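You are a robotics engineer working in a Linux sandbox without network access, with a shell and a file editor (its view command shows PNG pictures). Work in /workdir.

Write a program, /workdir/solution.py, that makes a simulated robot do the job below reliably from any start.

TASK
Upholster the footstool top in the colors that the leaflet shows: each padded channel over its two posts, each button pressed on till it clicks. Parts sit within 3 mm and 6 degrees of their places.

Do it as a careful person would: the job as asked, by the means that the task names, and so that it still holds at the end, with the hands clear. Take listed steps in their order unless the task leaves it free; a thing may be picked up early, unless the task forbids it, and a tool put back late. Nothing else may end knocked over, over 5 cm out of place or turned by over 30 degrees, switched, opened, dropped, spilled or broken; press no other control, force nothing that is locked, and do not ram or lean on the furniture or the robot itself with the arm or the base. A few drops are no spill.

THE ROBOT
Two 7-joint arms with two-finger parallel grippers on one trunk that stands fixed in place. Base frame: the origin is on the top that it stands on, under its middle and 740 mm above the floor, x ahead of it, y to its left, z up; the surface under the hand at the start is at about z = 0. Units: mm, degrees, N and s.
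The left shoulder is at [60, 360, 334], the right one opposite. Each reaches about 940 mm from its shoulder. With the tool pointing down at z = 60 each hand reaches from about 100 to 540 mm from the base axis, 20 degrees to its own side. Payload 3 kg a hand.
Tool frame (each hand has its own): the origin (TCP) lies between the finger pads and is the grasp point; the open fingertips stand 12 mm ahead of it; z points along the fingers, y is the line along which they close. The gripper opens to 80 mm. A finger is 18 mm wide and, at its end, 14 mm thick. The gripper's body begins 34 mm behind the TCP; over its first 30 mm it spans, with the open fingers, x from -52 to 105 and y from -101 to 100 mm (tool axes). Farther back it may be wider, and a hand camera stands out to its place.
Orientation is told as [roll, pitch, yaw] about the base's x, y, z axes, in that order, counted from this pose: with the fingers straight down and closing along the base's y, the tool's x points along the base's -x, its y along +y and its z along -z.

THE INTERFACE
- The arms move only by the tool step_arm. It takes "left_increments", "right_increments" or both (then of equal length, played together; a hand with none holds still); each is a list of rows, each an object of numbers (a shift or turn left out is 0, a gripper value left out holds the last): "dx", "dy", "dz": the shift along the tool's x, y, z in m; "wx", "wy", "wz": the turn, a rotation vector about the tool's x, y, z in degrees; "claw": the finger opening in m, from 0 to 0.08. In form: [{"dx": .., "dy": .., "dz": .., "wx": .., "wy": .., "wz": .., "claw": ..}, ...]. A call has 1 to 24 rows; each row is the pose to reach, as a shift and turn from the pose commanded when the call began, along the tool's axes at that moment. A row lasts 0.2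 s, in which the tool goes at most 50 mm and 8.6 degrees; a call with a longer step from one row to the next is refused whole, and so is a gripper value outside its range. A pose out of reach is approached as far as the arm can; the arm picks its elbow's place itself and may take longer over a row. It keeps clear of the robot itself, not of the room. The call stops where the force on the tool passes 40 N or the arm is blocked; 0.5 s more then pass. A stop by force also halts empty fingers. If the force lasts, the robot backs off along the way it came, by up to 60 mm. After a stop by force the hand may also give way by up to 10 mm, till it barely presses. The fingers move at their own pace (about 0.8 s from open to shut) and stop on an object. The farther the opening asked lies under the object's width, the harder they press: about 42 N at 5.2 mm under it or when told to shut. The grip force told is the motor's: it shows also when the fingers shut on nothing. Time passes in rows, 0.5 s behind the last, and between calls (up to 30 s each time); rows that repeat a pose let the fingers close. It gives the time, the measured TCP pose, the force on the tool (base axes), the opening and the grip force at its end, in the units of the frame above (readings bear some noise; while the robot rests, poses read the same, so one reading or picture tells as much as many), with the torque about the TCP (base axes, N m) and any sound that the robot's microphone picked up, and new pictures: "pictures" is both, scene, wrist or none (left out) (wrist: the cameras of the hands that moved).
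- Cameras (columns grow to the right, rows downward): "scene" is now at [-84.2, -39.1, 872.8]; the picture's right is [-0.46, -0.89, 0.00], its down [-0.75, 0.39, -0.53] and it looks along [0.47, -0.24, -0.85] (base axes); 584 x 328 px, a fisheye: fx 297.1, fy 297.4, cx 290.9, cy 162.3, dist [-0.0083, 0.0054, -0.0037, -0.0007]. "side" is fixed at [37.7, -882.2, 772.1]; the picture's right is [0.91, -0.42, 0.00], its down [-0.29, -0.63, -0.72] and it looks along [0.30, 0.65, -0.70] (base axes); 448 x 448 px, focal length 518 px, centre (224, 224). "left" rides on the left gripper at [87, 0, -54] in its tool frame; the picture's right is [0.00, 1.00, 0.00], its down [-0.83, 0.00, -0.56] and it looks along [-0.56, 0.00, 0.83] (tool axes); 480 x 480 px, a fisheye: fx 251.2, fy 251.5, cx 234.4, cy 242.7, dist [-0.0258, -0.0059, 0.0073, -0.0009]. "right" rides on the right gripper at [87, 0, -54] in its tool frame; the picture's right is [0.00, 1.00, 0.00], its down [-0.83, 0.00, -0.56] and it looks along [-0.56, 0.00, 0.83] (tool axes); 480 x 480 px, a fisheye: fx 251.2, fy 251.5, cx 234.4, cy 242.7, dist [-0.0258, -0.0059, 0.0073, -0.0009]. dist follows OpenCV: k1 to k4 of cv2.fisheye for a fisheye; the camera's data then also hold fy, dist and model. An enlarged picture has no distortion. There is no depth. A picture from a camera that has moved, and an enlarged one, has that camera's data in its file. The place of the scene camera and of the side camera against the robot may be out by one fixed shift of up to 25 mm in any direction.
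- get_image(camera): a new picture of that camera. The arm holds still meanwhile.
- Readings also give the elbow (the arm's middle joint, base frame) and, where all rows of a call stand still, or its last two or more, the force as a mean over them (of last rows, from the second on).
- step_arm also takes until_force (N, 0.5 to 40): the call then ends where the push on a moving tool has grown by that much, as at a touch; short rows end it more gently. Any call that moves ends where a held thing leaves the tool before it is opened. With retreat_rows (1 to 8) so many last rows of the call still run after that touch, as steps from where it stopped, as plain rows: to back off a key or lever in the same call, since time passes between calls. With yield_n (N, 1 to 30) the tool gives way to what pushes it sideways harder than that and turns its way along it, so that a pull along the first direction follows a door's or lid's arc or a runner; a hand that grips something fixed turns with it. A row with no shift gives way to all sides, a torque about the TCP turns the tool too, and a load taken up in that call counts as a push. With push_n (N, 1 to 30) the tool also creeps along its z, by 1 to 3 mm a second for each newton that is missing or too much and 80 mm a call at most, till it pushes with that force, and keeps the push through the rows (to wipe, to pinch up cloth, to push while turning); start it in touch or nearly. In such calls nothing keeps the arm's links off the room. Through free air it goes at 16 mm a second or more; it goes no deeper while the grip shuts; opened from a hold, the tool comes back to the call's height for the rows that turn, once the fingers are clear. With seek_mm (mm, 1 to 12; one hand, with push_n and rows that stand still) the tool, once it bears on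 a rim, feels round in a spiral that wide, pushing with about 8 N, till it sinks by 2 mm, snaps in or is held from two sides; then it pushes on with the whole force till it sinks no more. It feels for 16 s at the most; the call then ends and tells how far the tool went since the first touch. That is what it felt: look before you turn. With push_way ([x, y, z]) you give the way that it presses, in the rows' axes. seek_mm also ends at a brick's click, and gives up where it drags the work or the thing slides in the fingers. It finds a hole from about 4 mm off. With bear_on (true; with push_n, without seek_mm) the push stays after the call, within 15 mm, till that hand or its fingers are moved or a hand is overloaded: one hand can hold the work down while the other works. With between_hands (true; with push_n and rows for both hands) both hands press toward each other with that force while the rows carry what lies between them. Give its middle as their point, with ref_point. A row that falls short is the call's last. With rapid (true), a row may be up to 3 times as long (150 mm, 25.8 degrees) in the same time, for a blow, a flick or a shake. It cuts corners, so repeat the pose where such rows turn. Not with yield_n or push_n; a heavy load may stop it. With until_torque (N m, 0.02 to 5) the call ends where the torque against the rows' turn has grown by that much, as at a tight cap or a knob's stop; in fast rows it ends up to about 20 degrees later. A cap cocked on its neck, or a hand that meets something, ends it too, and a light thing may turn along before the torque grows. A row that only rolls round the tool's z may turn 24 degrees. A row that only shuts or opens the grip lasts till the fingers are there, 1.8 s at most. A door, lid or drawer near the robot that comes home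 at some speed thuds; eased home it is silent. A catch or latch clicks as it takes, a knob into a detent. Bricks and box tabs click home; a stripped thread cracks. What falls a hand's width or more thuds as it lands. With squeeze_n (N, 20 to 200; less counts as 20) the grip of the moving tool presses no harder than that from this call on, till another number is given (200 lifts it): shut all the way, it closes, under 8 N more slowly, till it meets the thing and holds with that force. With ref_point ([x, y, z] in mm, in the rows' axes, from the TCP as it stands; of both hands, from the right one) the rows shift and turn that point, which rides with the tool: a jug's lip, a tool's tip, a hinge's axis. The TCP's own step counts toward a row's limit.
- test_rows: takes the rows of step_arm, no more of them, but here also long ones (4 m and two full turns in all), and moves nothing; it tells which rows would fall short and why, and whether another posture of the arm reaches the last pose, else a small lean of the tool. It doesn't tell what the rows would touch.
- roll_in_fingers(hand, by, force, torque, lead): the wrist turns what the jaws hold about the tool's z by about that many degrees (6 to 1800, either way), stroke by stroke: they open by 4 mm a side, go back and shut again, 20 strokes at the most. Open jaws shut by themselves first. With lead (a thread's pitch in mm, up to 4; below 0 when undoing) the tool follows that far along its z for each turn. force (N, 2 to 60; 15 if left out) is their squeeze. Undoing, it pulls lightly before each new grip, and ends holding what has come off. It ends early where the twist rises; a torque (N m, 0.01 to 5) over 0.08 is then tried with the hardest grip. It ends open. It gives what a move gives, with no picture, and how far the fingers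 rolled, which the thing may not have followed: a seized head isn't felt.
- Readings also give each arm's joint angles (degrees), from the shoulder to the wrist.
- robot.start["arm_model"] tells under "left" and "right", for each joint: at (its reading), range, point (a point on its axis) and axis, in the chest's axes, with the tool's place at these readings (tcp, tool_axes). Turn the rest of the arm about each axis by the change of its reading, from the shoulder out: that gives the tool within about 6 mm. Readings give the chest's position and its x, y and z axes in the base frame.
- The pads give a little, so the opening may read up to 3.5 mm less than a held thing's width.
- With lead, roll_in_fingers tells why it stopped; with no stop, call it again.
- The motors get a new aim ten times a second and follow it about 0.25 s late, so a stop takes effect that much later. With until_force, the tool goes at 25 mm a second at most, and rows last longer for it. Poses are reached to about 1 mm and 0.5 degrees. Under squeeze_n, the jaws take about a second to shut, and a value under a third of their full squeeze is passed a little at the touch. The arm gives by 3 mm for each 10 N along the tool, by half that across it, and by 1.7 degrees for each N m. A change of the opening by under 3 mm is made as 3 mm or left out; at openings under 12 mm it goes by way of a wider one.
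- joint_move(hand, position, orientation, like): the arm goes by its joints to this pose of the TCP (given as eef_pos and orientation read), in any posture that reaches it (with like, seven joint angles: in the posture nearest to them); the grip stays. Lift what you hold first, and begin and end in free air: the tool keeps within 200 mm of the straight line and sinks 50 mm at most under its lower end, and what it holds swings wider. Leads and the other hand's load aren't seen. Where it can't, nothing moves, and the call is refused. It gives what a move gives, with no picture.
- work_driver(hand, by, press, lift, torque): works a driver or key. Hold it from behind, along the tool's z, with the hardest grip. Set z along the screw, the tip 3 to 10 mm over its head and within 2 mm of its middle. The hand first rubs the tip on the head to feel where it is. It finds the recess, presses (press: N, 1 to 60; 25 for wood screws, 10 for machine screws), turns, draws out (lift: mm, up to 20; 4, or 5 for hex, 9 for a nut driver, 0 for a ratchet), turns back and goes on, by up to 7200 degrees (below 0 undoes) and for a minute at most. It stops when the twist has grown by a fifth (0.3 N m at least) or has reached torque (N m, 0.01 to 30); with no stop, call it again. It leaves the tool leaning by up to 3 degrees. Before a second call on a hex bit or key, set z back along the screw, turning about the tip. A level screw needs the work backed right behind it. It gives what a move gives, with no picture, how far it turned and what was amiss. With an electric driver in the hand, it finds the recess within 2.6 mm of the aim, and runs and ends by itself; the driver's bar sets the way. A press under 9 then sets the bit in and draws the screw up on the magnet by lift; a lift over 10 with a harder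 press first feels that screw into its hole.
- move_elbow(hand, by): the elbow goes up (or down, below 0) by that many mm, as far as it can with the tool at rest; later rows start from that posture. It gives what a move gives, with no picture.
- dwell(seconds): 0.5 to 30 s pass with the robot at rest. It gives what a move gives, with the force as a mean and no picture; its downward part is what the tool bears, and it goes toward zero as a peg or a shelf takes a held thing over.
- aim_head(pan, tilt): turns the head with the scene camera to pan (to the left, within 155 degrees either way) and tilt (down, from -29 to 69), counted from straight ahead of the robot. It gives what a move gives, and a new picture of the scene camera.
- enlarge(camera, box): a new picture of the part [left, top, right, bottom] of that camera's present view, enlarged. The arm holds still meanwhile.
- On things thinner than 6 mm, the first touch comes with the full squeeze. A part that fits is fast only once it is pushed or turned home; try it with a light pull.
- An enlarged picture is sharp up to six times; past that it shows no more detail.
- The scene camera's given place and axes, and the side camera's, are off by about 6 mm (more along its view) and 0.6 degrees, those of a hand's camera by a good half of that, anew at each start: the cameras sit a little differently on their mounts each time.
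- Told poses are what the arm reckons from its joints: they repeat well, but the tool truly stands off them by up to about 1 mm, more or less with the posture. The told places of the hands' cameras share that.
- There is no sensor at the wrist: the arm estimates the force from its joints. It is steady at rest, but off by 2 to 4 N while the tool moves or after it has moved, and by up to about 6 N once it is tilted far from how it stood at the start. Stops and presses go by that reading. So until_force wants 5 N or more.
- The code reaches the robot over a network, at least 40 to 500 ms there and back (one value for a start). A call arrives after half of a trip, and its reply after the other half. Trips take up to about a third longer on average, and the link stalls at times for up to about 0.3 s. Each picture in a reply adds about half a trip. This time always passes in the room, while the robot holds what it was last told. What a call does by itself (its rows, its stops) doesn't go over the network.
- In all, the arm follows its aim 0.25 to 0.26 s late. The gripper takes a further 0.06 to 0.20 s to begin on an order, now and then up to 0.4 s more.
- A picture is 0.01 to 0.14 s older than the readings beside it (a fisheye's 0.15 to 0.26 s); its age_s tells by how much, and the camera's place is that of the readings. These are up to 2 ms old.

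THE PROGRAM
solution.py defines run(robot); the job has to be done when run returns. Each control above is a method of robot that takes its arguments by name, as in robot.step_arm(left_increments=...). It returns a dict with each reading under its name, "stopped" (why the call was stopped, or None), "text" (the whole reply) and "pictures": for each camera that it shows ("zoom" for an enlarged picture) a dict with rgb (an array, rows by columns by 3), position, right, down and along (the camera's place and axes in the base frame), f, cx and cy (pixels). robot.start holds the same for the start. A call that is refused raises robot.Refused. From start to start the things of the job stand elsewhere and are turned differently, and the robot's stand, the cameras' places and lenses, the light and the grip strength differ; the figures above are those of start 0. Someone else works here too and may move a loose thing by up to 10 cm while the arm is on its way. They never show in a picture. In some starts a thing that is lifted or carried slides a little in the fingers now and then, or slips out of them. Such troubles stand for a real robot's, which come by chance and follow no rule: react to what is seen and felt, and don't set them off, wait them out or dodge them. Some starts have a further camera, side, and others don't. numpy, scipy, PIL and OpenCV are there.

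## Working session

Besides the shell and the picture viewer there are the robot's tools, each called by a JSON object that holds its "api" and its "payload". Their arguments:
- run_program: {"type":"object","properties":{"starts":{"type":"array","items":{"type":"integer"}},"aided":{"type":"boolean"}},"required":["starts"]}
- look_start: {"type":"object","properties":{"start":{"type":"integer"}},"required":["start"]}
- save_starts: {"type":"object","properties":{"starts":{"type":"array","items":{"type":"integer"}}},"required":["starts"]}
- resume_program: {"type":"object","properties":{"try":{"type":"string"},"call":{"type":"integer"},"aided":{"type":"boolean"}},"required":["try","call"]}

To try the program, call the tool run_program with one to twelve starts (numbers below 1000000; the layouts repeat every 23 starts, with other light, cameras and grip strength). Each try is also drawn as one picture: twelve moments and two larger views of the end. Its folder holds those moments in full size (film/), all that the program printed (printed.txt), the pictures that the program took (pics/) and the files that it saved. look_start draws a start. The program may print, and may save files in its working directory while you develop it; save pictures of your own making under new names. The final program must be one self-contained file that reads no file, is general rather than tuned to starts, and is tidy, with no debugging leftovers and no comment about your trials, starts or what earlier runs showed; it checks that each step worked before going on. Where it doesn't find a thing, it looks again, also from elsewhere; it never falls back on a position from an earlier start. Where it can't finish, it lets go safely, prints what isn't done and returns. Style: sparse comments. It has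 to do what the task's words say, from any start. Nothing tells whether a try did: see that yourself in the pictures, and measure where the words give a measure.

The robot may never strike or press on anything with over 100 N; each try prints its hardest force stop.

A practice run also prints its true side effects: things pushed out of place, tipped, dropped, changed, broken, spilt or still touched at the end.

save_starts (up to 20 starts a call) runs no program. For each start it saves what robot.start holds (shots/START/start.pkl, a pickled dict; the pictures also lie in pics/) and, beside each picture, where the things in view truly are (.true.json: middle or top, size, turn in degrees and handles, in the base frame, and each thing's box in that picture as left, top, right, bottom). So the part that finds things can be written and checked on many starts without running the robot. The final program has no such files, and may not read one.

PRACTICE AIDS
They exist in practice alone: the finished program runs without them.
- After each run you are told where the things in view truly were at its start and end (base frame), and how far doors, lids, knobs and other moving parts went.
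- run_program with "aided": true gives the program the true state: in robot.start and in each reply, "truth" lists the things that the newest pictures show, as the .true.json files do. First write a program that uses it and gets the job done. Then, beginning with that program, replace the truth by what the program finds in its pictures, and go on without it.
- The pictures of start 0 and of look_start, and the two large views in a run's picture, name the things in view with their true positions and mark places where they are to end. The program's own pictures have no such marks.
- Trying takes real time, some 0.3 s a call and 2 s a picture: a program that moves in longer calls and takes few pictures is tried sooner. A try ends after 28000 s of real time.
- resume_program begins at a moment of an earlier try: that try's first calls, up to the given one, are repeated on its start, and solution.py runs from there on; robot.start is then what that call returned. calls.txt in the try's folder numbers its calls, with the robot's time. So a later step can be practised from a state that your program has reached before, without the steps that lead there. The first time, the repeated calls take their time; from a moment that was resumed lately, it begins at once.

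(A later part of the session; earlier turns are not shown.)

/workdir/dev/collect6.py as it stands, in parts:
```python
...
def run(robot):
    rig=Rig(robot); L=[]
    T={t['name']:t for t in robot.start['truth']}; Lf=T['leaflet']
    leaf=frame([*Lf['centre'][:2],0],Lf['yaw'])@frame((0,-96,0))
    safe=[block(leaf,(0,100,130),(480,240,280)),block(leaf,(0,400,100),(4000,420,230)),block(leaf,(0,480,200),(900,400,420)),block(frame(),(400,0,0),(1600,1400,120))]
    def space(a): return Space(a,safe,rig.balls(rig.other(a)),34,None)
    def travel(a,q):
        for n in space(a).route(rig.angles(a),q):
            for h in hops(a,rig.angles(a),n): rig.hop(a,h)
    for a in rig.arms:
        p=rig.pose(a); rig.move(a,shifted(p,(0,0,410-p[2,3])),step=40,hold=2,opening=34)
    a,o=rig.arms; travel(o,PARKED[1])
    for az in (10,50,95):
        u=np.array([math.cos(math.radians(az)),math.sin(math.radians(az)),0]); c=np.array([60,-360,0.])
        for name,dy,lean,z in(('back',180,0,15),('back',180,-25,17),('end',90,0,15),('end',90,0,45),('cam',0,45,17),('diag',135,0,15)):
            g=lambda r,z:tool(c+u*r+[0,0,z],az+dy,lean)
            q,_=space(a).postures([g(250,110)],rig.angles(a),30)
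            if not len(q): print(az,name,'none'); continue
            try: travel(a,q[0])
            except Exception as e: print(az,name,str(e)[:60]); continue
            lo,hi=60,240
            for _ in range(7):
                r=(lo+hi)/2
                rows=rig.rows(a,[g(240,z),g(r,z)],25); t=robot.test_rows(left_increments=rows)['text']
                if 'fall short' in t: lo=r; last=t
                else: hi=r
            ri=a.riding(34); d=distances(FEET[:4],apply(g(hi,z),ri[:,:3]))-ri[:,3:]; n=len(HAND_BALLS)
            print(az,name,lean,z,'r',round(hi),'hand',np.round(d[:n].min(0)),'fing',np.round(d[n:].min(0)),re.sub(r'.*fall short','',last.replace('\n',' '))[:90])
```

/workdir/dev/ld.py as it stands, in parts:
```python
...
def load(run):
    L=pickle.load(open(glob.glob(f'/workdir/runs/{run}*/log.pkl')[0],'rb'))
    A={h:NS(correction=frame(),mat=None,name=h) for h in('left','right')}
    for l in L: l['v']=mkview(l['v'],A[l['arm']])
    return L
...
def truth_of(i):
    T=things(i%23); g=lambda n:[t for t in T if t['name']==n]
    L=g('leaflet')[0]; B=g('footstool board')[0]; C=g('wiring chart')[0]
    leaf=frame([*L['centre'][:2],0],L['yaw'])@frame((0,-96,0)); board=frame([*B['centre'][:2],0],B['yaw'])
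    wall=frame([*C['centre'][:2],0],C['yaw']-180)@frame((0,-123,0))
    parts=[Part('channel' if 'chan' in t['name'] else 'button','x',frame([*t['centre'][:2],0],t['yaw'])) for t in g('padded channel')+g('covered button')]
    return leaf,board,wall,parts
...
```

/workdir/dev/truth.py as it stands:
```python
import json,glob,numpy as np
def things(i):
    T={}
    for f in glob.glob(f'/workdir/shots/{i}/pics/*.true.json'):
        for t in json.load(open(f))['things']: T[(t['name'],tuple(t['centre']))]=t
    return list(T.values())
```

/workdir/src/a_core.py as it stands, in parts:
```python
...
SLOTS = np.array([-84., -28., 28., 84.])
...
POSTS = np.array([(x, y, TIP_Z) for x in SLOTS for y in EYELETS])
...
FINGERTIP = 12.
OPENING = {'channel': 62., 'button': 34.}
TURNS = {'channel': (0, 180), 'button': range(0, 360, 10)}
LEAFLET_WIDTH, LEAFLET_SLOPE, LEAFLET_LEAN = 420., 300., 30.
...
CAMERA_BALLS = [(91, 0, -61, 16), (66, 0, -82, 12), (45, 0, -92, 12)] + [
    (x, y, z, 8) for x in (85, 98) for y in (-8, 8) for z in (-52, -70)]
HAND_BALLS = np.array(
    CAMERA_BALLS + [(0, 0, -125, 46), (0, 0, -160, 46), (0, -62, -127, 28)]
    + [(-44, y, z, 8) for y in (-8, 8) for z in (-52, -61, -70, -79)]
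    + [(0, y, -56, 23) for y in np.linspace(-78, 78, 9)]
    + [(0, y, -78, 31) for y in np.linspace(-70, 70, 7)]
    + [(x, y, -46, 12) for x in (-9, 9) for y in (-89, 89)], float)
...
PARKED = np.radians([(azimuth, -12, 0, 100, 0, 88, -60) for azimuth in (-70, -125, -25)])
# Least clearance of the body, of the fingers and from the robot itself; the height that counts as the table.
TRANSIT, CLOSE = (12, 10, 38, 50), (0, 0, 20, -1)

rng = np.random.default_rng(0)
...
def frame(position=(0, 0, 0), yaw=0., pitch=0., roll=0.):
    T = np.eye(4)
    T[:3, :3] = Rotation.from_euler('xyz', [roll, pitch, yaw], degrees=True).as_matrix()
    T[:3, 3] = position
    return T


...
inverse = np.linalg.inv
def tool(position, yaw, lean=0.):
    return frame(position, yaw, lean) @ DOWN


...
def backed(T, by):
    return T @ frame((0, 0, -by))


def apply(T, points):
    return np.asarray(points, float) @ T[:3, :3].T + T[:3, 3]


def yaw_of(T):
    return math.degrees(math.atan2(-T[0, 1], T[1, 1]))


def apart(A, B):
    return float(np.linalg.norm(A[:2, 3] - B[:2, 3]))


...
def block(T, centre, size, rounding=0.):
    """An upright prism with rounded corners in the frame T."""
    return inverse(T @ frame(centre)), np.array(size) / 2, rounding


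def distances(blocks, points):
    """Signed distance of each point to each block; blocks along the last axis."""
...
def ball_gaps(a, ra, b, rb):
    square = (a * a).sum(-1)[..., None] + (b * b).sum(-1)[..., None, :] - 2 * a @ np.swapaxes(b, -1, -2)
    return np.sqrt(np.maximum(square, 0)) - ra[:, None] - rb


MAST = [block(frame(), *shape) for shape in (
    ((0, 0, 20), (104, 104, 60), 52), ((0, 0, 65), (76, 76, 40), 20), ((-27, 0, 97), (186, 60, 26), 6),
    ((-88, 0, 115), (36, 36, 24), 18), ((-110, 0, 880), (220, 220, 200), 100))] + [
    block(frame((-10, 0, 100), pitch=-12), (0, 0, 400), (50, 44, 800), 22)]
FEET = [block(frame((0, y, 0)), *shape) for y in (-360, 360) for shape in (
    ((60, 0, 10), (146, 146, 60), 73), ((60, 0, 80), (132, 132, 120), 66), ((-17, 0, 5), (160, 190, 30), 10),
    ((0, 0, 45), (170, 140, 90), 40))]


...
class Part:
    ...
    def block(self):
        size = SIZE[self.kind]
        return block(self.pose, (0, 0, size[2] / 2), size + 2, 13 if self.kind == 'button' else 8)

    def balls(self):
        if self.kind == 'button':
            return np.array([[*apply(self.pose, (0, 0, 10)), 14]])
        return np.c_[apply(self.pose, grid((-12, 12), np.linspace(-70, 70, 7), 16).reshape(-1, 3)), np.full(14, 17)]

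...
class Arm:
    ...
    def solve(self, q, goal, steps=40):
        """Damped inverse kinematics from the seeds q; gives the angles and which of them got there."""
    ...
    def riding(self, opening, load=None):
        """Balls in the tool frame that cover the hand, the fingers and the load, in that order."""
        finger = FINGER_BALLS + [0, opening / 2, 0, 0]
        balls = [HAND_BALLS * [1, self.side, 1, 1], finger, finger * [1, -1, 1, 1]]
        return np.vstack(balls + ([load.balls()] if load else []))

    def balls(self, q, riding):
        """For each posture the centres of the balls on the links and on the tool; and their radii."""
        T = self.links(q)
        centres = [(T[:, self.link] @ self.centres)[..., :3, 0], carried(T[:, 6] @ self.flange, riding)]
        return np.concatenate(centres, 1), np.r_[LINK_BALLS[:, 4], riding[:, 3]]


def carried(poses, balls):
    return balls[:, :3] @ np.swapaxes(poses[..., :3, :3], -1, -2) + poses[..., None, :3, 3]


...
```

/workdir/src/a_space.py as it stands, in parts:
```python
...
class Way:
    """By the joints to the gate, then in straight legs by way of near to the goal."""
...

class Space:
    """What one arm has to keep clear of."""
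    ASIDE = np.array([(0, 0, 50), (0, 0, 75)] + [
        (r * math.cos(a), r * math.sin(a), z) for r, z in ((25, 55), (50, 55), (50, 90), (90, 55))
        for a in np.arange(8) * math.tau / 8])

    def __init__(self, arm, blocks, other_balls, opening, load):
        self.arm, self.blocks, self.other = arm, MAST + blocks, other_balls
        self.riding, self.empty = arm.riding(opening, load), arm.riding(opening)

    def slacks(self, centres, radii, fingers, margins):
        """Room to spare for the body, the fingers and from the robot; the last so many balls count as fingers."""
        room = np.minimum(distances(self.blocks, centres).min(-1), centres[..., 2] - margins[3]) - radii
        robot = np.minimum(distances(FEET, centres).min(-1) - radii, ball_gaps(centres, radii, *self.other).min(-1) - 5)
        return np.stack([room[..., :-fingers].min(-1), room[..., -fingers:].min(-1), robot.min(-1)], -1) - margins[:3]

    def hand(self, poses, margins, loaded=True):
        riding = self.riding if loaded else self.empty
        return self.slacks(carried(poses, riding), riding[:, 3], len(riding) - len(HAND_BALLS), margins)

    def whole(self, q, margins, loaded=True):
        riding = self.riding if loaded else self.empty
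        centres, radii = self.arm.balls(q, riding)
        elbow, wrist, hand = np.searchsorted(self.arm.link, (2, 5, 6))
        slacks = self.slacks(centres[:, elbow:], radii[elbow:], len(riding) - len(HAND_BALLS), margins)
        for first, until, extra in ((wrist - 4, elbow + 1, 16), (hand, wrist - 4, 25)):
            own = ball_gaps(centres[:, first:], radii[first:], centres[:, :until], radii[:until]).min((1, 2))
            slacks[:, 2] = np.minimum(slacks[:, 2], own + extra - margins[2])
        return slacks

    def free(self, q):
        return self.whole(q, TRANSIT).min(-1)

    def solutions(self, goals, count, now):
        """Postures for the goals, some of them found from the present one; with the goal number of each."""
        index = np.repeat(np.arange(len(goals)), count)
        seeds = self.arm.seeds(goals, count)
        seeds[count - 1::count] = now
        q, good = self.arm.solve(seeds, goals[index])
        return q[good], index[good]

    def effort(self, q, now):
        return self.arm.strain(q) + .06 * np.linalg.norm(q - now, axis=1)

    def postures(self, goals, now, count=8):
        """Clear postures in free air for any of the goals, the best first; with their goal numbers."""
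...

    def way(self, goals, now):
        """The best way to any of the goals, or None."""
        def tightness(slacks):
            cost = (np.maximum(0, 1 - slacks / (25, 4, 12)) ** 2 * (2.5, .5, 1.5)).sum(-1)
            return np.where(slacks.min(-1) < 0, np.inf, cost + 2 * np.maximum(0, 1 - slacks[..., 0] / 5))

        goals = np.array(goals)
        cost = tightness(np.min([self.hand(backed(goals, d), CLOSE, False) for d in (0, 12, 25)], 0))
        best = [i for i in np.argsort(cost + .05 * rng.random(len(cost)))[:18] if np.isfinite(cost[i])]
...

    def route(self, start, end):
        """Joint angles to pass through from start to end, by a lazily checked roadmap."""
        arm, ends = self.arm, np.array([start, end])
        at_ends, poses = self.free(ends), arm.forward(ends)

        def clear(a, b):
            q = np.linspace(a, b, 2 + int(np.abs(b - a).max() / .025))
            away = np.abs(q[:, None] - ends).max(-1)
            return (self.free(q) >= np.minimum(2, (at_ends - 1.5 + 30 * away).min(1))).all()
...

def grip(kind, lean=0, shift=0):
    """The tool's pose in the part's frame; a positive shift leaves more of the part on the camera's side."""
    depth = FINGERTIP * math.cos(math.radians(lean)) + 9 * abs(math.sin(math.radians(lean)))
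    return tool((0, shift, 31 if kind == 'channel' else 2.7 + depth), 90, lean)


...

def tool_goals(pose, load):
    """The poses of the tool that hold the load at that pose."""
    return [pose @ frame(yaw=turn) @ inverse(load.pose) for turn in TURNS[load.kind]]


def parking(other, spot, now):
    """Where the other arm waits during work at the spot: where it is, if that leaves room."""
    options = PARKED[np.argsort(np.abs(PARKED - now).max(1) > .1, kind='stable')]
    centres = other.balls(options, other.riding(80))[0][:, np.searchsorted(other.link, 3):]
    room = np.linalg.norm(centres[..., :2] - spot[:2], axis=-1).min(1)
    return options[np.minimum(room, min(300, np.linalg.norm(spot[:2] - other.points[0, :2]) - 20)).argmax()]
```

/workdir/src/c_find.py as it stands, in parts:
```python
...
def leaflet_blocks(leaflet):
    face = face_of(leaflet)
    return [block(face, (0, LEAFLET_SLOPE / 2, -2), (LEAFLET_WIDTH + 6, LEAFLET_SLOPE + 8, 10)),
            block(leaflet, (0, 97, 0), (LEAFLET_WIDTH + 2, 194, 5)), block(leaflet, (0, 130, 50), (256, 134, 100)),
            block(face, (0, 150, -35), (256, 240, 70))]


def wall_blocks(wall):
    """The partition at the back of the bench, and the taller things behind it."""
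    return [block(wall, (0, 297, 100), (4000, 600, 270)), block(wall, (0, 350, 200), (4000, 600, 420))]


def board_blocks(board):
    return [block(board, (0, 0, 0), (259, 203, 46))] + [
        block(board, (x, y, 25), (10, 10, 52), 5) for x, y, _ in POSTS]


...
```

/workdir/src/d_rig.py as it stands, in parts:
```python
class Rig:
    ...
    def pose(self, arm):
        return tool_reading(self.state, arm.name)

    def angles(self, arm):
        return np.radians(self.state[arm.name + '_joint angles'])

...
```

{"api": "run_program", "payload": {"starts": [7], "aided": true}}

```text
start 7: the program ran to its end; ended at 61 s after 106 calls; force stops 0; side effects: none; picture: runs/016_start7/film.png
truly, at the start (base frame, mm): footstool board middle [361.0, -72.0, 25.0], turned -45.0 degrees; padded channel middle [214.0, 53.0, 16.0], turned -37.0 degrees; padded channel middle [106.0, 107.0, 16.0], turned -50.0 degrees; padded channel middle [496.0, -339.0, 16.0], turned -30.0 degrees; padded channel middle [500.0, -193.0, 16.0], turned -42.0 degrees; covered button middle [110.0, -53.0, 7.0], turned -17.0 degrees; covered button middle [110.0, -172.0, 7.0], turned -95.0 degrees; covered button middle [208.0, 247.0, 7.0], turned -63.0 degrees; covered button middle [-59.0, 54.0, 7.0], turned 129.0 degrees; covered button middle [254.0, -271.0, 7.0], turned 68.0 degrees; covered button middle [334.0, -261.0, 7.0], turned 108.0 degrees; covered button middle [580.0, -221.0, 7.0], turned 3.0 degrees; covered button middle [612.0, -403.0, 7.0], turned 109.0 degrees; leaflet middle [484.0, 128.0, 133.0], turned -46.0 degrees; wiring chart middle [680.0, 256.0, 195.0], turned 135.0 degrees
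truly, at the end (base frame, mm): footstool board middle [361.0, -72.0, 25.0], turned -45.0 degrees; padded channel middle [214.0, 53.0, 16.0], turned -37.0 degrees; padded channel middle [106.0, 107.0, 16.0], turned -50.0 degrees; padded channel middle [496.0, -339.0, 16.0], turned -30.0 degrees; padded channel middle [500.0, -193.0, 16.0], turned -42.0 degrees; covered button middle [110.0, -53.0, 7.0], turned -17.0 degrees; covered button middle [110.0, -172.0, 7.0], turned -95.0 degrees; covered button middle [208.0, 247.0, 7.0], turned -63.0 degrees; covered button middle [-59.0, 54.0, 7.0], turned 129.0 degrees; covered button middle [254.0, -271.0, 7.0], turned 68.0 degrees; covered button middle [334.0, -261.0, 7.0], turned 108.0 degrees; covered button middle [580.0, -221.0, 7.0], turned 3.0 degrees; covered button middle [612.0, -403.0, 7.0], turned 109.0 degrees; leaflet middle [484.0, 128.0, 133.0], turned -46.0 degrees
10 back 0 15 r 154 hand [ 38.  37. 106.  74.] fing [ 73.  80. 133. 112.] : row 8 (row 8: the arm would meet the other arm; short by 10.0 mm and 0.0 degrees; no cle
10 back -25 17 r 128 hand [ 48.  36. 113.  74.] fing [ 45.  52. 107.  85.] : row 9 (row 9: the arm would meet the robot's body; short by 4.0 mm and 0.0 degrees; no c
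10 end 0 15 r 201 hand [ 32.  34. 101.  71.] fing [ 81.  88. 150. 126.] : row 6 (row 6: the arm would meet the robot's body; short by 4.0 mm and 0.0 degrees; no c
10 end 0 45 r 201 hand [ 52.  34. 115.  71.] fing [ 86.  88. 157. 126.] : row 5 (row 5: the arm would meet the robot's body; short by 4.0 mm and 0.0 degrees; no c
10 cam 45 17 r 133 hand [ 75.  27. 132.  72.] fing [ 50.  57. 111.  90.] : row 9 (row 9: the arm would meet the robot's body; short by 4.0 mm and 0.0 degrees; no c
10 diag 0 15 r 171 hand [ 36.  34. 103.  72.] fing [ 63.  70. 135. 111.] : row 7 (row 7: the arm would meet the other arm; short by 4.0 mm and 0.0 degrees; no clea
50 back 0 15 r 154 hand [38. 37. 70. 52.] fing [73. 80. 78. 89.] : row 8 (row 8: the arm would meet the robot's body; short by 4.0 mm and 0.0 degrees; no c
50 back -25 17 r 130 hand [50. 39. 73. 54.] fing [48. 55. 57. 65.] : row 9 (row 9: the arm would meet the robot's body; short by 4.0 mm and 0.0 degrees; no c
50 end 0 15 r 202 hand [34. 35. 63. 50.] fing [ 82.  89. 102. 105.] : row 6 (row 6: the arm would meet the robot's body; short by 4.0 mm and 0.0 degrees; no c
50 end 0 45 r 202 hand [53. 35. 83. 50.] fing [ 88.  89. 112. 105.] : row 5 (row 5: the arm would meet the robot's body; short by 4.0 mm and 0.0 degrees; no c
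50 cam 45 17 r 135 hand [75. 28. 87. 53.] fing [51. 58. 60. 69.] : row 9 (row 9: the arm would meet the robot's body; short by 4.0 mm and 0.0 degrees; no c
50 diag 0 15 r 174 hand [38. 37. 80. 66.] fing [ 66.  73. 102.  95.] : row 7 (row 7: the arm would meet the robot's body; short by 4.0 mm and 0.0 degrees; no c
95 back none
95 back none
95 end none
95 end none
95 cam none
95 diag none
```

```bash
cd /workdir && python3 - <<'EOF'
exec(open('/workdir/dev/ld.py').read())
for i in range(23):
    st=pickle.load(open(f'/workdir/shots/{i}/start.pkl','rb')); a=Arm('right',st)
    leaf,board,wall,parts=truth_of(i); o=[]
    for p in parts:
        for s in(1,-1):
            d=(p.pose[:2,3]-[60,-360*s])*[1,s]; r=np.hypot(*d)
            if r<(160 if p.kind=='button' else 200): o.append('%s%s r%d az%d'%(p.kind[0],'RL'[s<0],r,math.degrees(math.atan2(d[1],d[0])))+(' loc%s'%np.round(apply(inverse(p.pose),[60,-360*s,0])[:2]) if p.kind=='channel' else ''))
    print(i,np.round(a.points[0]),np.round(apply(inverse(board),[60,-360,0])[:2]),o)
EOF
python3 - <<'EOF'
s=open('/workdir/dev/collect6.py').read()
s=s[:s.index("    a,o=rig.arms; travel(o,PARKED[1])")]+'''    for a,o,azs in((*rig.arms,(30,75)),(*rig.arms[::-1],(30,))):
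      travel(a,PARKED[0]); travel(o,PARKED[1]); sg=1
      for az in azs:
        u=np.array([math.cos(math.radians(az)),math.sin(math.radians(az)),0]); c=np.array([60,-360,0.])
        for name,dy,lean,z in(('back',180,0,15),('back',180,-15,17),('back',180,-30,17),('back',180,-45,17),('back',180,-45,70),('back',180,-65,17),('cam',0,30,17),('cam',0,55,17),('cam',0,70,17),('end',90,0,15),('end',90,0,150)):
            g=lambda r,z:tool(c+u*r+[0,0,z],az+dy,lean)
            q,_=space(a).postures([g(200,170)],rig.angles(a),30)
            if not len(q): print(a.name,az,name,lean,'none'); continue
            try: travel(a,q[0])
            except Exception as e: print(az,name,str(e)[:60]); continue
            lo,hi=60,230
            for _ in range(7):
                r=(lo+hi)/2
                rows=rig.rows(a,[g(230,z),g(r,z)],25); t=robot.test_rows(**{a.name+'_increments':rows})['text']
                if 'fall short' in t: lo=r; last=t
                else: hi=r
            ri=a.riding(34); d=distances(FEET[:4],apply(g(hi,z),ri[:,:3]))-ri[:,3:]; n=len(HAND_BALLS)
            print(a.name[0],az,name,lean,z,'r',round(hi),'hand',round(d[:n].min()),'fing',round(d[n:].min()),re.sub(r'.*fall short.*?: .*?: ','',last.replace('\\n',' '))[:56])
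'''
open('/workdir/dev/collect6.py','w').write(s)
EOF
cat src/a_core.py src/a_space.py src/b_view.py src/c_find.py src/d_rig.py dev/collect6.py > solution.py
```

```text
0 [  60. -360.  334.] [-233. -183.] ['bR r111 az12']
1 [  60. -360.  334.] [-192. -322.] []
2 [  60. -360.  334.] [ -20. -405.] ['bL r152 az93']
3 [  60. -360.  334.] [-291.   59.] ['bL r158 az112']
4 [  60. -360.  334.] [  -4. -398.] ['cR r159 az47 loc[-142.  -73.]', 'bL r141 az21']
5 [  60. -360.  334.] [ 209. -276.] ['bL r122 az52', 'bR r122 az97']
6 [  60. -360.  334.] [  82. -416.] ['cL r166 az82 loc[-149.   74.]']
7 [  60. -360.  334.] [  -9. -416.] []
8 [  60. -360.  334.] [241. -51.] []
9 [  60. -360.  334.] [ 226. -270.] []
10 [  60. -360.  334.] [256.  19.] ['bL r134 az19', 'bL r157 az94']
11 [  60. -360.  334.] [-263.  -10.] []
12 [  60. -360.  334.] [  10. -385.] ['bL r151 az78']
13 [  60. -360.  334.] [  24. -385.] ['bL r158 az89']
14 [  60. -360.  334.] [ -12. -358.] ['bL r156 az110']
15 [  60. -360.  334.] [-311.   17.] ['bL r113 az55']
16 [  60. -360.  334.] [ -13. -359.] []
17 [  60. -360.  334.] [371. -23.] []
18 [  60. -360.  334.] [  -4. -398.] ['cR r167 az8 loc[-48. 161.]']
19 [  60. -360.  334.] [-13. 338.] []
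20 [  60. -360.  334.] [-202. -341.] []
21 [  60. -360.  334.] [ -16. -397.] []
22 [  60. -360.  334.] [ -32. -258.] ['bL r149 az71']
```

{"api": "run_program", "payload": {"starts": [7], "aided": true}}

```text
start 7: the program ran to its end; ended at 118 s after 219 calls; force stops 0; side effects: none; picture: runs/017_start7/film.png
truly, at the start (base frame, mm): footstool board middle [361.0, -72.0, 25.0], turned -45.0 degrees; padded channel middle [214.0, 53.0, 16.0], turned -37.0 degrees; padded channel middle [106.0, 107.0, 16.0], turned -50.0 degrees; padded channel middle [496.0, -339.0, 16.0], turned -30.0 degrees; padded channel middle [500.0, -193.0, 16.0], turned -42.0 degrees; covered button middle [110.0, -53.0, 7.0], turned -17.0 degrees; covered button middle [110.0, -172.0, 7.0], turned -95.0 degrees; covered button middle [208.0, 247.0, 7.0], turned -63.0 degrees; covered button middle [-59.0, 54.0, 7.0], turned 129.0 degrees; covered button middle [254.0, -271.0, 7.0], turned 68.0 degrees; covered button middle [334.0, -261.0, 7.0], turned 108.0 degrees; covered button middle [580.0, -221.0, 7.0], turned 3.0 degrees; covered button middle [612.0, -403.0, 7.0], turned 109.0 degrees; leaflet middle [484.0, 128.0, 133.0], turned -46.0 degrees; wiring chart middle [680.0, 256.0, 195.0], turned 135.0 degrees
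truly, at the end (base frame, mm): footstool board middle [361.0, -72.0, 25.0], turned -45.0 degrees; padded channel middle [214.0, 53.0, 16.0], turned -37.0 degrees; padded channel middle [106.0, 107.0, 16.0], turned -50.0 degrees; padded channel middle [496.0, -339.0, 16.0], turned -30.0 degrees; padded channel middle [500.0, -193.0, 16.0], turned -42.0 degrees; covered button middle [110.0, -53.0, 7.0], turned -17.0 degrees; covered button middle [110.0, -172.0, 7.0], turned -95.0 degrees; covered button middle [208.0, 247.0, 7.0], turned -63.0 degrees; covered button middle [-59.0, 54.0, 7.0], turned 129.0 degrees; covered button middle [254.0, -271.0, 7.0], turned 68.0 degrees; covered button middle [334.0, -261.0, 7.0], turned 108.0 degrees; covered button middle [580.0, -221.0, 7.0], turned 3.0 degrees; covered button middle [612.0, -403.0, 7.0], turned 109.0 degrees
fing 72 the arm would meet the robot's body; short by 4.0 mm and
l 30 back -15 17 r 140 hand 37 fing 58 the arm would meet the robot's body; short by 4.0 mm and
l 30 back -30 17 r 124 hand 38 fing 41 the arm would meet the robot's body; short by 4.0 mm and
l 30 back -45 17 r 106 hand 38 fing 24 the arm would meet the robot's body; short by 3.0 mm and
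l 30 back -45 70 r 116 hand 48 fing 40 the arm would meet the robot's body; short by 4.0 mm and
l 30 back -65 17 r 88 hand 43 fing 6 the arm would meet the robot's body; short by 4.0 mm and
l 30 cam 30 17 r 161 hand 28 fing 78 the arm would meet the robot's body; short by 4.0 mm and
l 30 cam 55 17 r 116 hand 28 fing 33 the arm would meet the robot's body; short by 4.0 mm and
l 30 cam 70 17 r 88 hand 30 fing 6 the arm would meet the robot's body; short by 4.0 mm and
left 30 end 0 none
left 30 end 0 none
l 75 back 0 15 r 153 hand 35 fing 53 the arm would meet the robot's body; short by 5.0 mm and
l 75 back -15 17 r 140 hand 37 fing 38 the arm would meet the robot's body; short by 4.0 mm and
l 75 back -30 17 r 125 hand 39 fing 23 the arm would meet the other arm; short by 4.0 mm and 0.
l 75 back -45 17 r 108 hand 40 fing 5 the arm would meet the robot's body; short by 3.0 mm and
l 75 back -45 70 r 116 hand 48 fing 38 the arm would meet the robot's body; short by 4.0 mm and
l 75 back -65 17 r 89 hand 31 fing -10 the arm would meet the robot's body; short by 3.0 mm and
l 75 cam 30 17 r 161 hand 28 fing 59 the arm would meet the robot's body; short by 4.0 mm and
l 75 cam 55 17 r 116 hand 28 fing 13 the arm would meet the robot's body; short by 4.0 mm and
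l 75 cam 70 17 r 88 hand 30 fing -11 the arm would meet the robot's body; short by 4.0 mm and
left 75 end 0 none
left 75 end 0 none
right 30 back 0 none
right 30 back -15 none
r 30 back -30 17 r 146 hand 60 fing 63 joint 4 at its end (1 is at the shoulder); short by 20.0
r 30 back -45 17 r 108 hand 40 fing 25 the arm would meet the robot's body; short by 3.0 mm and
r 30 back -45 70 r 118 hand 50 fing 42 joint 4 at its end (1 is at the shoulder); short by 5.0 
r 30 back -65 17 r 89 hand 44 fing 7 the arm would meet the robot's body; short by 4.0 mm and
r 30 cam 30 17 r 164 hand 31 fing 80 the arm would meet the robot's body; short by 3.0 mm and
r 30 cam 55 17 r 117 hand 30 fing 34 the arm would meet the robot's body; short by 4.0 mm and
r 30 cam 70 17 r 89 hand 31 fing 7 the arm would meet the robot's body; short by 4.0 mm and
right 30 end 0 none
right 30 end 0 none
```

```bash
cd /workdir && python3 - <<'EOF'
s=open('src/a_core.py').read()
s=s.replace("TRANSIT, CLOSE = (12, 10, 38, 50), (0, 0, 20, -1)","TRANSIT, CLOSE = (11, 9, 40, 50), (0, 0, 38, -1)")
s=s.replace("""FEET = [block(frame((0, y, 0)), *shape) for y in (-360, 360) for shape in (
    ((60, 0, 10), (146, 146, 60), 73), ((60, 0, 80), (132, 132, 120), 66), ((-17, 0, 5), (160, 190, 30), 10),
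    ((0, 0, 45), (170, 140, 90), 40))]
""","""FEET = [block(frame((0, y, 0)), *shape) for shape in (
    ((60, 0, 70), (132, 132, 140), 66), ((0, 0, 45), (170, 140, 90), 40), ((60, 0, 10), (146, 146, 60), 73),
    ((-17, 0, 5), (160, 190, 30), 10)) for y in (-360, 360)]
""").replace("range(0, 360, 10)}","range(0, 360, 6)}")
open('src/a_core.py','w').write(s)
s=open('src/a_space.py').read()
a=s.index('class Space:'); b=s.index('    def free(self, q):')
s=s[:a]+'''class Space:
    """What one arm has to keep clear of; fingers and load may touch the work."""
    ASIDE = np.array([(0, 0, 50), (0, 0, 75)] + [
        (r * math.cos(a), r * math.sin(a), z) for r, z in ((25, 55), (50, 50), (50, 90), (90, 50), (140, 50))
        for a in np.arange(8) * math.tau / 8])

    def __init__(self, arm, blocks, other_balls, opening, load, work=()):
        self.arm, self.other, self.work = arm, other_balls, len(work)
        self.blocks = [*work, *blocks, *MAST, *FEET[::-1]]
        self.riding, self.empty = arm.riding(opening, load), arm.riding(opening)

    def slacks(self, centres, radii, hand, margins):
        """Room to spare for the body, for the fingers and from the robot; the hand's balls begin at that number."""
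        fingers = hand + len(HAND_BALLS)
        gaps, floor = distances(self.blocks, centres) - radii[:, None], centres[..., 2] - radii - margins[3]
        body = np.minimum(gaps.min(-1), floor)[..., :fingers].min(-1)
        tips = np.minimum(gaps[..., self.work:].min(-1), floor)[..., fingers:].min(-1)
        gaps[..., hand:hand + len(CAMERA_BALLS), :] += 8
        robot = np.minimum(gaps[..., :fingers, -4:].min((-1, -2)), ball_gaps(centres, radii, *self.other).min((-1, -2)) - 4)
        return np.stack([body, tips, robot], -1) - margins[:3]

    def hand(self, poses, margins, loaded=True):
        riding = self.riding if loaded else self.empty
        return self.slacks(carried(poses, riding), riding[:, 3], 0, margins)

    def whole(self, q, margins, loaded=True):
        centres, radii = self.arm.balls(q, self.riding if loaded else self.empty)
        elbow, wrist, hand = np.searchsorted(self.arm.link, (2, 5, 6))
        slacks = self.slacks(centres[:, elbow:], radii[elbow:], hand - elbow, margins)
        for first, until, extra in ((wrist - 4, elbow + 1, 19), (hand, wrist - 4, 25)):
            own = ball_gaps(centres[:, first:], radii[first:], centres[:, :until], radii[:until]).min((1, 2))
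            slacks[:, 2] = np.minimum(slacks[:, 2], own + extra - margins[2])
        return slacks

'''+s[b:]
a=s.index('    def way(self, goals, now):'); b=s.index('    def route(')
s=s[:a]+'''    def way(self, goals, now, limit=np.inf):
        """The best way to any of the goals that costs less than the limit, or None."""
        def tightness(slacks):
            cost = (np.maximum(0, 1 - slacks / (25, 4, 10)) ** 2 * (2.5, 1, 2.5)).sum(-1)
            return np.where(slacks.min(-1) < 0, np.inf, cost + 3 * np.maximum(0, 1 - slacks[..., 0] / 5))

        goals = np.array(goals)
        cost = tightness(np.min([self.hand(backed(goals, d), CLOSE, False) for d in (0, 25)], 0))
        best = [i for i in np.argsort(cost + .3 * rng.random(len(cost)))[:20] if cost[i] < limit]
        if not best:
            return None
        q, index = self.solutions(goals[best], max(8, 64 // len(best)), now)
        goals, cost = goals[best][index], cost[best][index]
        if len(q):
            cost = np.maximum(cost, tightness(self.whole(q, CLOSE, False) + 1)) + self.effort(q, now)
        for i in np.argsort(cost)[:10]:
            if cost[i] < limit:
                near = backed(goals[i], 25)
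                legs = np.tile(near, (len(self.ASIDE), 4, 1, 1))
                legs[..., :3, 3] += self.ASIDE[:, None] * np.array([.1, .3, .6, 1])[:, None]
                extra = tightness(self.hand(legs, CLOSE).min(1)) + np.linalg.norm(self.ASIDE - (0, 0, 50), axis=1) / 150
                extra[self.hand(legs[:, -1], TRANSIT).min(-1) < 2] = np.inf
                legs = legs[[k for k in np.argsort(extra)[:8] if np.isfinite(extra[k])]]
                if len(legs):
                    angles, good = self.arm.solve(np.tile(q[i], (4 * len(legs), 1)), legs.reshape(-1, 4, 4), 14)
                    good &= self.whole(angles, CLOSE).min(-1) > 0
                    good = good.reshape(-1, 4).all(1) & (self.free(angles[3::4]) > 0)
                    if good.any():
                        return Way(cost[i], angles[3::4][good][0], legs[good][0, -1], near, goals[i])
        return None

'''+s[b:]
a=s.index('def grip(kind'); b=s.index('def tool_goals')
s=s[:a]+'''@dataclass(frozen=True)
class Grip:
    """A positive shift leaves more of the part on the camera's side; the jaws sweep it in from the side."""
    kind: str
    lean: float = 0
    shift: float = 0
    side: float = 0

    @property
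    def opening(self):
        return OPENING[self.kind] + 2 * abs(self.side)

    @property
    def penalty(self):
        shift = abs(self.shift) / 50 + (self.shift < -25) if self.kind == 'channel' else abs(self.shift) / 8
        return .6 * bool(self.lean) + abs(self.lean) / 30 + shift + abs(self.side) / 14

    def load(self, colour=None, swept=True):
        lean = math.radians(self.lean)
        z = 31 if self.kind == 'channel' else 2.7 + FINGERTIP * math.cos(lean) + 9 * abs(math.sin(lean))
        return Part(self.kind, colour, inverse(tool((0 if swept else self.side, self.shift, z), 90, self.lean)))


GRIPS = sorted([Grip('channel', *g) for g in itertools.product((0, -10, 15, -20, 30, 40), (0, -25, 25, -50, 45, 60))]
               + [Grip('button', *g) for g in itertools.product(
                   (0, -10, 10, -20, 20, -28, 30, 40, 50), (0, -4, 4), (0, -12, 12, -22, 22))],
               key=lambda grip: grip.penalty)


'''+s[b:]
open('src/a_space.py','w').write(s)
EOF
cat > dev/p3.py <<'EOF'
exec(open('/workdir/dev/ld.py').read())
for i in map(int,sys.argv[1:]):
    st=pickle.load(open(f'/workdir/shots/{i}/start.pkl','rb')); arms=[Arm(h,st) for h in('left','right')]
    leaf,board,wall,parts=truth_of(i); t0=time.time(); out=[]; wall=wall@frame((0,-4,0))
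    fix=leaflet_blocks(leaf)+wall_blocks(wall); full=board_blocks(board)+[block(board,(0,0,23),(224,172,46)),block(board,(0,0,29),(196,110,58))]
    def best_of(bl,work,pose,kind,place=False):
        best=None
        for g in GRIPS:
            if g.kind!=kind or place and (g.side or kind=='button' and abs(g.lean)>20): continue
            if best and g.penalty>best[0]-.4: break
            for a in arms:
                o=arms[1-arms.index(a)]; c,r=o.balls(parking(o,pose[:3,3],PARKED[0])[None],o.riding(80)); load=g.load(swept=False)
                S=Space(a,bl,(c[0],r),g.opening,load,work); w=S.way(tool_goals(pose,load),PARKED[0],best[0]-g.penalty if best else np.inf)
                if w: best=(w.cost+g.penalty,a.name[0],g.lean,g.shift,g.side,np.round(S.hand(w.goal[None],CLOSE,False)[0]).astype(int).tolist(),np.round(w.gate[:3,3]-w.near[:3,3]).astype(int).tolist())
        return best
    def show(n,best):
        if not best or best[0]>2.4: out.append('\n    %s %s'%(n,best and '%.1f %s %d/%d/%d slack %s gate %s'%best))
    for x in SLOTS[[0,3]]: show('slot %d'%x,best_of(fix,board_blocks(board),board@frame((x,0,14)),'channel',True))
    for x,y,_ in POSTS[[0,1,6,7]]: show('post %d %d'%(x,y),best_of(fix,full,board@frame((x,y,43)),'button',True))
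    for p in parts:
        bl=fix+(full if p.kind=='button' else board_blocks(board))+[o.block() for o in parts if o is not p and (p.kind=='channel' or o.kind=='button')]
        show('%s %s'%(p.kind[0],p.pose[:2,3].astype(int).tolist()),best_of(bl,[p.block()],p.pose,p.kind))
    print(i,'t',round(time.time()-t0),*out,flush=True)
EOF
export OMP_NUM_THREADS=1 OPENBLAS_NUM_THREADS=1; (python3 dev/p3.py $(seq 0 10) > v/o1.txt 2>&1 & python3 dev/p3.py $(seq 11 22) > v/o2.txt 2>&1; wait); cat v/o1.txt v/o2.txt
```

```text
0 t 4 
    b [169, -335] None
1 t 2
2 t 5
3 t 7 
    b [0, 213] 3.0 r -20/0/0 slack [25, 5, 7] gate [25, 0, 55] 
    b [94, -50] 2.5 r 30/0/0 slack [17, 6, 123] gate [0, 0, 50]
4 t 6
5 t 11 
    b [135, 263] 5.0 r -28/-4/22 slack [10, 6, 7] gate [0, 0, 50] 
    b [44, -239] 5.7 r 50/0/-22 slack [10, 4, 11] gate [0, 0, 50]
6 t 18 
    c [82, 195] 4.4 l 40/45/0 slack [18, 19, 9] gate [0, 0, 50] 
    b [4, 84] 2.8 r -28/0/0 slack [10, 6, 63] gate [0, 0, 50] 
    b [-53, 226] 3.3 l 40/0/0 slack [22, 6, 5] gate [0, 0, 50] 
    b [226, 340] None
7 t 10 
    b [-59, 54] 4.8 r 50/4/0 slack [6, 5, 31] gate [-25, 0, 55]
8 t 15 
    slot 84 3.8 r 0/60/0 slack [29, 34, 6] gate [25, 0, 55] 
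    post 84 41 2.6 l -20/0/0 slack [9, 48, 12] gate [18, 18, 55] 
    c [99, -74] 2.8 r 15/60/0 slack [18, 19, 163] gate [0, 0, 50]
9 t 5
10 t 8 
    slot 84 4.3 l 30/60/0 slack [36, 33, 5] gate [0, 0, 50] 
    b [187, 316] 3.3 r -28/0/0 slack [10, 6, 6] gate [18, -18, 55]
11 t 7 
    slot -84 4.3 l 30/60/0 slack [36, 33, 5] gate [0, 0, 50] 
    b [10, 203] 2.5 r -20/0/0 slack [25, 5, 17] gate [25, 0, 55] 
    b [370, 261] 2.8 r 0/0/22 slack [14, 4, 101] gate [-18, 18, 55]
12 t 4
13 t 7 
    b [314, 336] None
14 t 13 
    b [334, 277] 5.1 l -20/0/-22 slack [16, 5, 56] gate [-35, 35, 50] 
    b [6, 213] 2.8 r -20/0/0 slack [25, 5, 7] gate [25, 0, 55]
15 t 8 
    b [125, 267] 7.0 l 50/4/-22 slack [10, 6, 5] gate [0, 0, 50]
16 t 6 
    b [97, -28] 2.7 l -28/0/0 slack [10, 6, 121] gate [25, 0, 55]
17 t 12 
    b [-8, 81] 3.2 r -28/0/0 slack [10, 6, 62] gate [0, 0, 50]
18 t 7 
    c [-40, 151] 2.5 l 0/-25/0 slack [12, 20, 16] gate [0, 25, 55]
19 t 6
20 t 3
21 t 16 
    b [325, 291] 2.7 r 0/-4/12 slack [9, 4, 66] gate [-99, -99, 50]
22 t 6 
    b [68, 52] 3.5 l 40/0/0 slack [10, 6, 110] gate [25, 0, 55]
```

```bash
cd /workdir && cat > dev/p4.py <<'EOF'
exec(open('/workdir/dev/ld.py').read())
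cases=[(0,169,-335),(6,226,340),(13,314,336),(14,334,277)]
for i,x,y in cases:
    st=pickle.load(open(f'/workdir/shots/{i}/start.pkl','rb')); arms=[Arm(h,st) for h in('left','right')]
    leaf,board,wall,parts=truth_of(i); wall=wall@frame((0,-4,0)); p=[p for p in parts if abs(p.pose[0,3]-x)+abs(p.pose[1,3]-y)<3][0]
    fix=leaflet_blocks(leaf)+wall_blocks(wall); full=board_blocks(board)+[block(board,(0,0,23),(224,172,46)),block(board,(0,0,29),(196,110,58))]
    bl=fix+full+[o.block() for o in parts if o is not p and o.kind=='button']
    print(i,x,y,'leaf',np.round(apply(inverse(leaf),p.pose[:3,3])[:2]),'yaw',round(yaw_of(leaf)),'wall',np.round(apply(inverse(wall),p.pose[:3,3])[1]),'board',np.round(apply(inverse(board),p.pose[:3,3])[:2]))
    for a in arms:
        res=[]; o=arms[1-arms.index(a)]; c,r=o.balls(parking(o,p.pose[:3,3],PARKED[0])[None],o.riding(80))
        for g in GRIPS:
            if g.kind!='button': continue
            load=g.load(swept=False); S=Space(a,bl,(c[0],r),g.opening,load,[p.block()])
            G=np.array(tool_goals(p.pose,load)); sl=np.min([S.hand(backed(G,d),CLOSE,False) for d in(0,25)],0); m=np.minimum(sl[:,[0,2]].min(1),sl[:,1]+6)
            for k in np.argsort(-m)[:6]:
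                if m[k]>-8:
                    q,ix=S.solutions(G[k:k+1],16,PARKED[0]); w=S.whole(q,CLOSE,False) if len(q) else np.zeros((1,3))-99; j=np.minimum(w[:,0],w[:,2]).argmax()
                    legs=np.tile(backed(G[k],25),(len(S.ASIDE),4,1,1)); legs[...,:3,3]+=S.ASIDE[:,None]*np.array([.1,.3,.6,1])[:,None]
                    gs=np.minimum(S.hand(legs,CLOSE).min((1,2)),S.hand(legs[:,-1],TRANSIT).min(-1)-2)
                    res.append((round(float(min(m[k],w[j,0],w[j,2])),1),g.lean,g.shift,g.side,round(yaw_of(G[k])),np.round(sl[k]).astype(int).tolist(),np.round(w[j]).astype(int).tolist(),'gate',round(gs.max()),np.round(S.ASIDE[gs.argmax()]).astype(int).tolist()))
        res.sort(key=lambda r:-r[0])
        for r in res[:3]+sorted(res,key=lambda r:-min(r[0],r[-2]))[:2]: print('   ',a.name,r)
EOF
python3 dev/p4.py
```

```text
0 169 -335 leaf [ 155. -300.] yaw -89 wall -515.0 board [-125. -154.]
    left (-5.9, -28, -4, -22, -149, [-6, 6, -4], [-6, 6, -4], 'gate', 7, [64, -64, 50])
    left (-6.0, 40, 4, 22, 55, [-4, 6, -6], [-4, 6, -6], 'gate', 4, [99, -99, 50])
    left (-6.2, -28, -4, -22, -155, [1, 6, -6], [1, 6, -6], 'gate', 10, [50, 0, 90])
    left (-5.9, -28, -4, -22, -149, [-6, 6, -4], [-6, 6, -4], 'gate', 7, [64, -64, 50])
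    left (-6.0, 40, 4, 22, 55, [-4, 6, -6], [-4, 6, -6], 'gate', 4, [99, -99, 50])
    right (-6.0, 40, 4, 22, 55, [-4, 6, -6], [-4, 6, -6], 'gate', 5, [35, -35, 90])
    right (-7.4, 50, 4, -12, -35, [-4, 5, -7], [-4, 5, -7], 'gate', 15, [35, -35, 90])
    right (-7.5, 50, -4, 22, 49, [-8, 6, -2], [-8, 6, -2], 'gate', 1, [35, -35, 90])
    right (-6.0, 40, 4, 22, 55, [-4, 6, -6], [-4, 6, -6], 'gate', 5, [35, -35, 90])
    right (-7.4, 50, 4, -12, -35, [-4, 5, -7], [-4, 5, -7], 'gate', 15, [35, -35, 90])
6 226 340 leaf [-282.   80.] yaw -44 wall -134.0 board [-285.  203.]
    left (5.7, 0, 4, -22, 175, [6, 4, 9], [6, 4, 7], 'gate', 5, [0, 50, 90])
    left (5.1, 0, 0, -22, 169, [5, 4, 11], [9, 4, 7], 'gate', 1, [0, 50, 50])
    left (4.8, 0, 4, -12, 169, [13, 4, 7], [5, 4, 6], 'gate', 3, [0, 50, 90])
    left (5.7, 0, 4, -22, 175, [6, 4, 9], [6, 4, 7], 'gate', 5, [0, 50, 90])
    left (4.8, 0, 4, -12, 175, [6, 4, 7], [5, 4, 6], 'gate', 5, [0, 50, 90])
    right (-2.8, -10, 4, 0, 163, [1, 5, 16], [-3, 5, -2], 'gate', -4, [0, 25, 55])
    right (-3.5, -10, 4, 0, 157, [1, 5, 16], [-3, 5, -3], 'gate', -5, [0, 25, 55])
    right (-3.8, -10, 4, 0, 151, [1, 5, 17], [-2, 5, -4], 'gate', -8, [0, 25, 55])
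    right (-2.8, -10, 4, 0, 163, [1, 5, 16], [-3, 5, -2], 'gate', -4, [0, 25, 55])
    right (-3.8, -10, 4, -12, 169, [-1, 5, 17], [-4, 5, -2], 'gate', -4, [0, 50, 50])
13 314 336 leaf [-259.  125.] yaw -50 wall -75.0 board [-312.  276.]
    left (7.3, 0, -4, -12, 40, [8, 4, 67], [7, 4, 56], 'gate', -5, [-35, 35, 50])
    left (7.2, 0, 0, -12, 58, [11, 4, 49], [7, 4, 49], 'gate', 9, [-64, 64, 50])
    left (7.2, 0, -4, -12, 46, [11, 4, 60], [7, 4, 56], 'gate', -1, [-64, 64, 50])
    left (7.2, 0, 0, -12, 58, [11, 4, 49], [7, 4, 49], 'gate', 9, [-64, 64, 50])
    left (6.6, 0, -4, -12, 52, [11, 4, 53], [7, 4, 53], 'gate', 7, [-64, 64, 50])
    right (0.1, 0, 4, 22, -80, [2, 4, 33], [1, 4, 0], 'gate', 3, [-25, 0, 55])
    right (0.0, 0, 4, 22, -92, [5, 4, 28], [1, 4, 0], 'gate', -6, [-25, 0, 55])
    right (-0.2, 10, 4, 22, -104, [0, 5, 26], [0, 5, 5], 'gate', -14, [-35, 35, 50])
    right (0.1, 0, 4, 22, -80, [2, 4, 33], [1, 4, 0], 'gate', 3, [-25, 0, 55])
    right (-0.8, 0, 4, 22, -74, [-1, 4, 38], [-1, 4, 0], 'gate', 1, [-25, 0, 55])
14 334 277 leaf [-260.  156.] yaw -45 wall -52.0 board [-235.  298.]
    left (11.3, -20, -4, -22, 52, [12, 5, 51], [15, 5, 38], 'gate', 3, [-35, 35, 50])
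    left (11.3, -20, 4, -22, 52, [15, 5, 54], [14, 5, 45], 'gate', 7, [-35, 35, 50])
    left (10.6, -20, 0, -12, 46, [11, 5, 62], [11, 5, 45], 'gate', -3, [-35, 35, 50])
    left (7.5, -20, 4, -22, 58, [10, 5, 54], [8, 5, 44], 'gate', 8, [-35, 35, 50])
    left (11.3, -20, 4, -22, 52, [15, 5, 54], [14, 5, 45], 'gate', 7, [-35, 35, 50])
    right (7.5, -10, 4, -22, 64, [9, 5, 58], [8, 5, 16], 'gate', 0, [-35, 35, 50])
    right (6.3, -10, 4, -22, 58, [6, 5, 59], [7, 5, 25], 'gate', -2, [-35, 35, 50])
    right (6.2, -10, 0, -22, 64, [7, 5, 57], [6, 5, 14], 'gate', 3, [-35, 35, 50])
    right (6.2, -10, 0, -22, 64, [7, 5, 57], [6, 5, 14], 'gate', 3, [-35, 35, 50])
    right (1.2, 0, -4, -22, 70, [1, 4, 59], [1, 4, 8], 'gate', 2, [-50, 0, 50])
```

```bash
cd /workdir && cat > dev/p5.py <<'EOF'
exec(open('/workdir/dev/ld.py').read())
i,x,y=0,169,-335
st=pickle.load(open(f'/workdir/shots/{i}/start.pkl','rb')); arms=[Arm(h,st) for h in('left','right')]
leaf,board,wall,parts=truth_of(i); p=[p for p in parts if abs(p.pose[0,3]-x)+abs(p.pose[1,3]-y)<3][0]
print(yaw_of(board),[(o.kind[0],o.pose[:2,3].tolist()) for o in parts if apart(o.pose,p.pose)<300])
full=[block(board,(0,0,23),(224,172,46))]+[block(board,(x,y,29),(28,28,58),14) for x,y,_ in POSTS[:4]]
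for name,bl in(('bare',board_blocks(board)),('full',board_blocks(board)+full)):
  for roll in(0,8,-8,16,-16):
    res=[]
    for a in arms[:1]:
        for lean,sh,side in itertools.product((-30,-25,30,35,40,45,50,55),(-7,-4,0,4,7),(-25,-18,-10,0,10,18,25)):
            g=Grip('button',lean,sh,side); load=g.load(swept=False); S=Space(a,bl,(np.array([[0,0,5000.]]),np.ones(1)),g.opening,load)
            G=np.array([p.pose@frame(yaw=t)@frame((0,0,4))@frame(pitch=roll)@frame((0,0,-4))@inverse(load.pose) for t in range(0,360,4)]); sl=S.hand(G,CLOSE,False); m=np.minimum(sl[:,[0,2]].min(1),sl[:,1]+6); k=m.argmax()
            res.append((round(float(m[k]),1),lean,sh,side,round(yaw_of(G[k])),np.round(sl[k]).astype(int).tolist()))
    res.sort(key=lambda r:-r[0]); print(name,roll,res[:4])
EOF
python3 dev/p5.py
```

```text
-2.0 [('c', [316.0, -472.0]), ('c', [335.0, -364.0]), ('b', [287.0, -575.0]), ('b', [169.0, -335.0])]
bare 0 [(2.3, 50, 7, 25, 37, [4, 3, 2]), (1.2, 55, -4, 25, 37, [2, 5, 1]), (1.1, 55, 0, 25, 37, [1, 3, 4]), (1.0, 55, 4, -10, -31, [1, 6, 1])]
bare 8 [(3.4, 50, 4, 18, 33, [6, -3, 4]), (3.4, 50, 7, 18, 29, [6, -3, 4]), (3.2, 50, 0, 18, 37, [4, -3, 3]), (2.3, 50, -4, 18, 41, [2, -3, 3])]
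bare -8 [(1.4, -30, -7, -25, -159, [2, -5, 2]), (1.4, -30, -4, -25, -155, [2, -5, 2]), (1.0, -25, -7, -25, -151, [1, -5, 1]), (0.6, -30, -7, -18, -155, [1, -3, 1])]
bare 16 [(2.0, 55, 7, -10, 17, [2, -1, 4]), (1.6, 55, 7, -18, 13, [3, -1, 2]), (1.4, 50, 7, 0, 25, [3, -1, 1]), (1.1, 55, 7, -25, 9, [1, -1, 1])]
bare -16 [(-0.7, -30, -7, -10, -159, [1, -7, 1]), (-0.7, 55, 7, 25, -35, [3, -2, -1]), (-1.8, 50, 7, 25, -31, [0, -1, -2]), (-1.9, -30, -4, -10, -159, [1, -7, -2])]
full 0 [(-1.4, -30, -7, -25, -151, [-1, 6, 1]), (-1.7, -30, -4, -25, -151, [-1, 6, -2]), (-2.5, -30, -7, -18, -155, [-1, 6, -3]), (-2.5, 55, 7, 0, -31, [-1, 6, -2])]
full 8 [(1.5, 40, 0, 25, 45, [7, -4, 1]), (1.5, 40, 4, 25, 45, [6, -4, 5]), (1.5, 40, 7, 25, 41, [2, -4, 3]), (1.5, 45, -4, 25, 41, [2, -4, 2])]
full -8 [(1.4, -30, -7, -25, -159, [2, -5, 2]), (1.4, -30, -4, -25, -155, [2, -5, 2]), (1.0, -25, -7, -25, -151, [1, -5, 1]), (0.6, -30, -7, -18, -155, [1, -3, 1])]
full 16 [(-0.0, 50, 0, 0, 33, [0, -1, 0]), (-0.1, 50, 4, 0, 29, [0, -1, 1]), (-0.1, 50, 7, 0, 25, [0, -1, 1]), (-0.5, 40, 0, 10, 41, [6, -7, 0])]
full -16 [(-0.7, -30, -7, -10, -159, [1, -7, 1]), (-0.7, 55, 7, 25, -35, [3, -2, -1]), (-1.8, 50, 7, 25, -31, [0, -1, -2]), (-1.9, -30, -4, -10, -159, [1, -7, -2])]
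```

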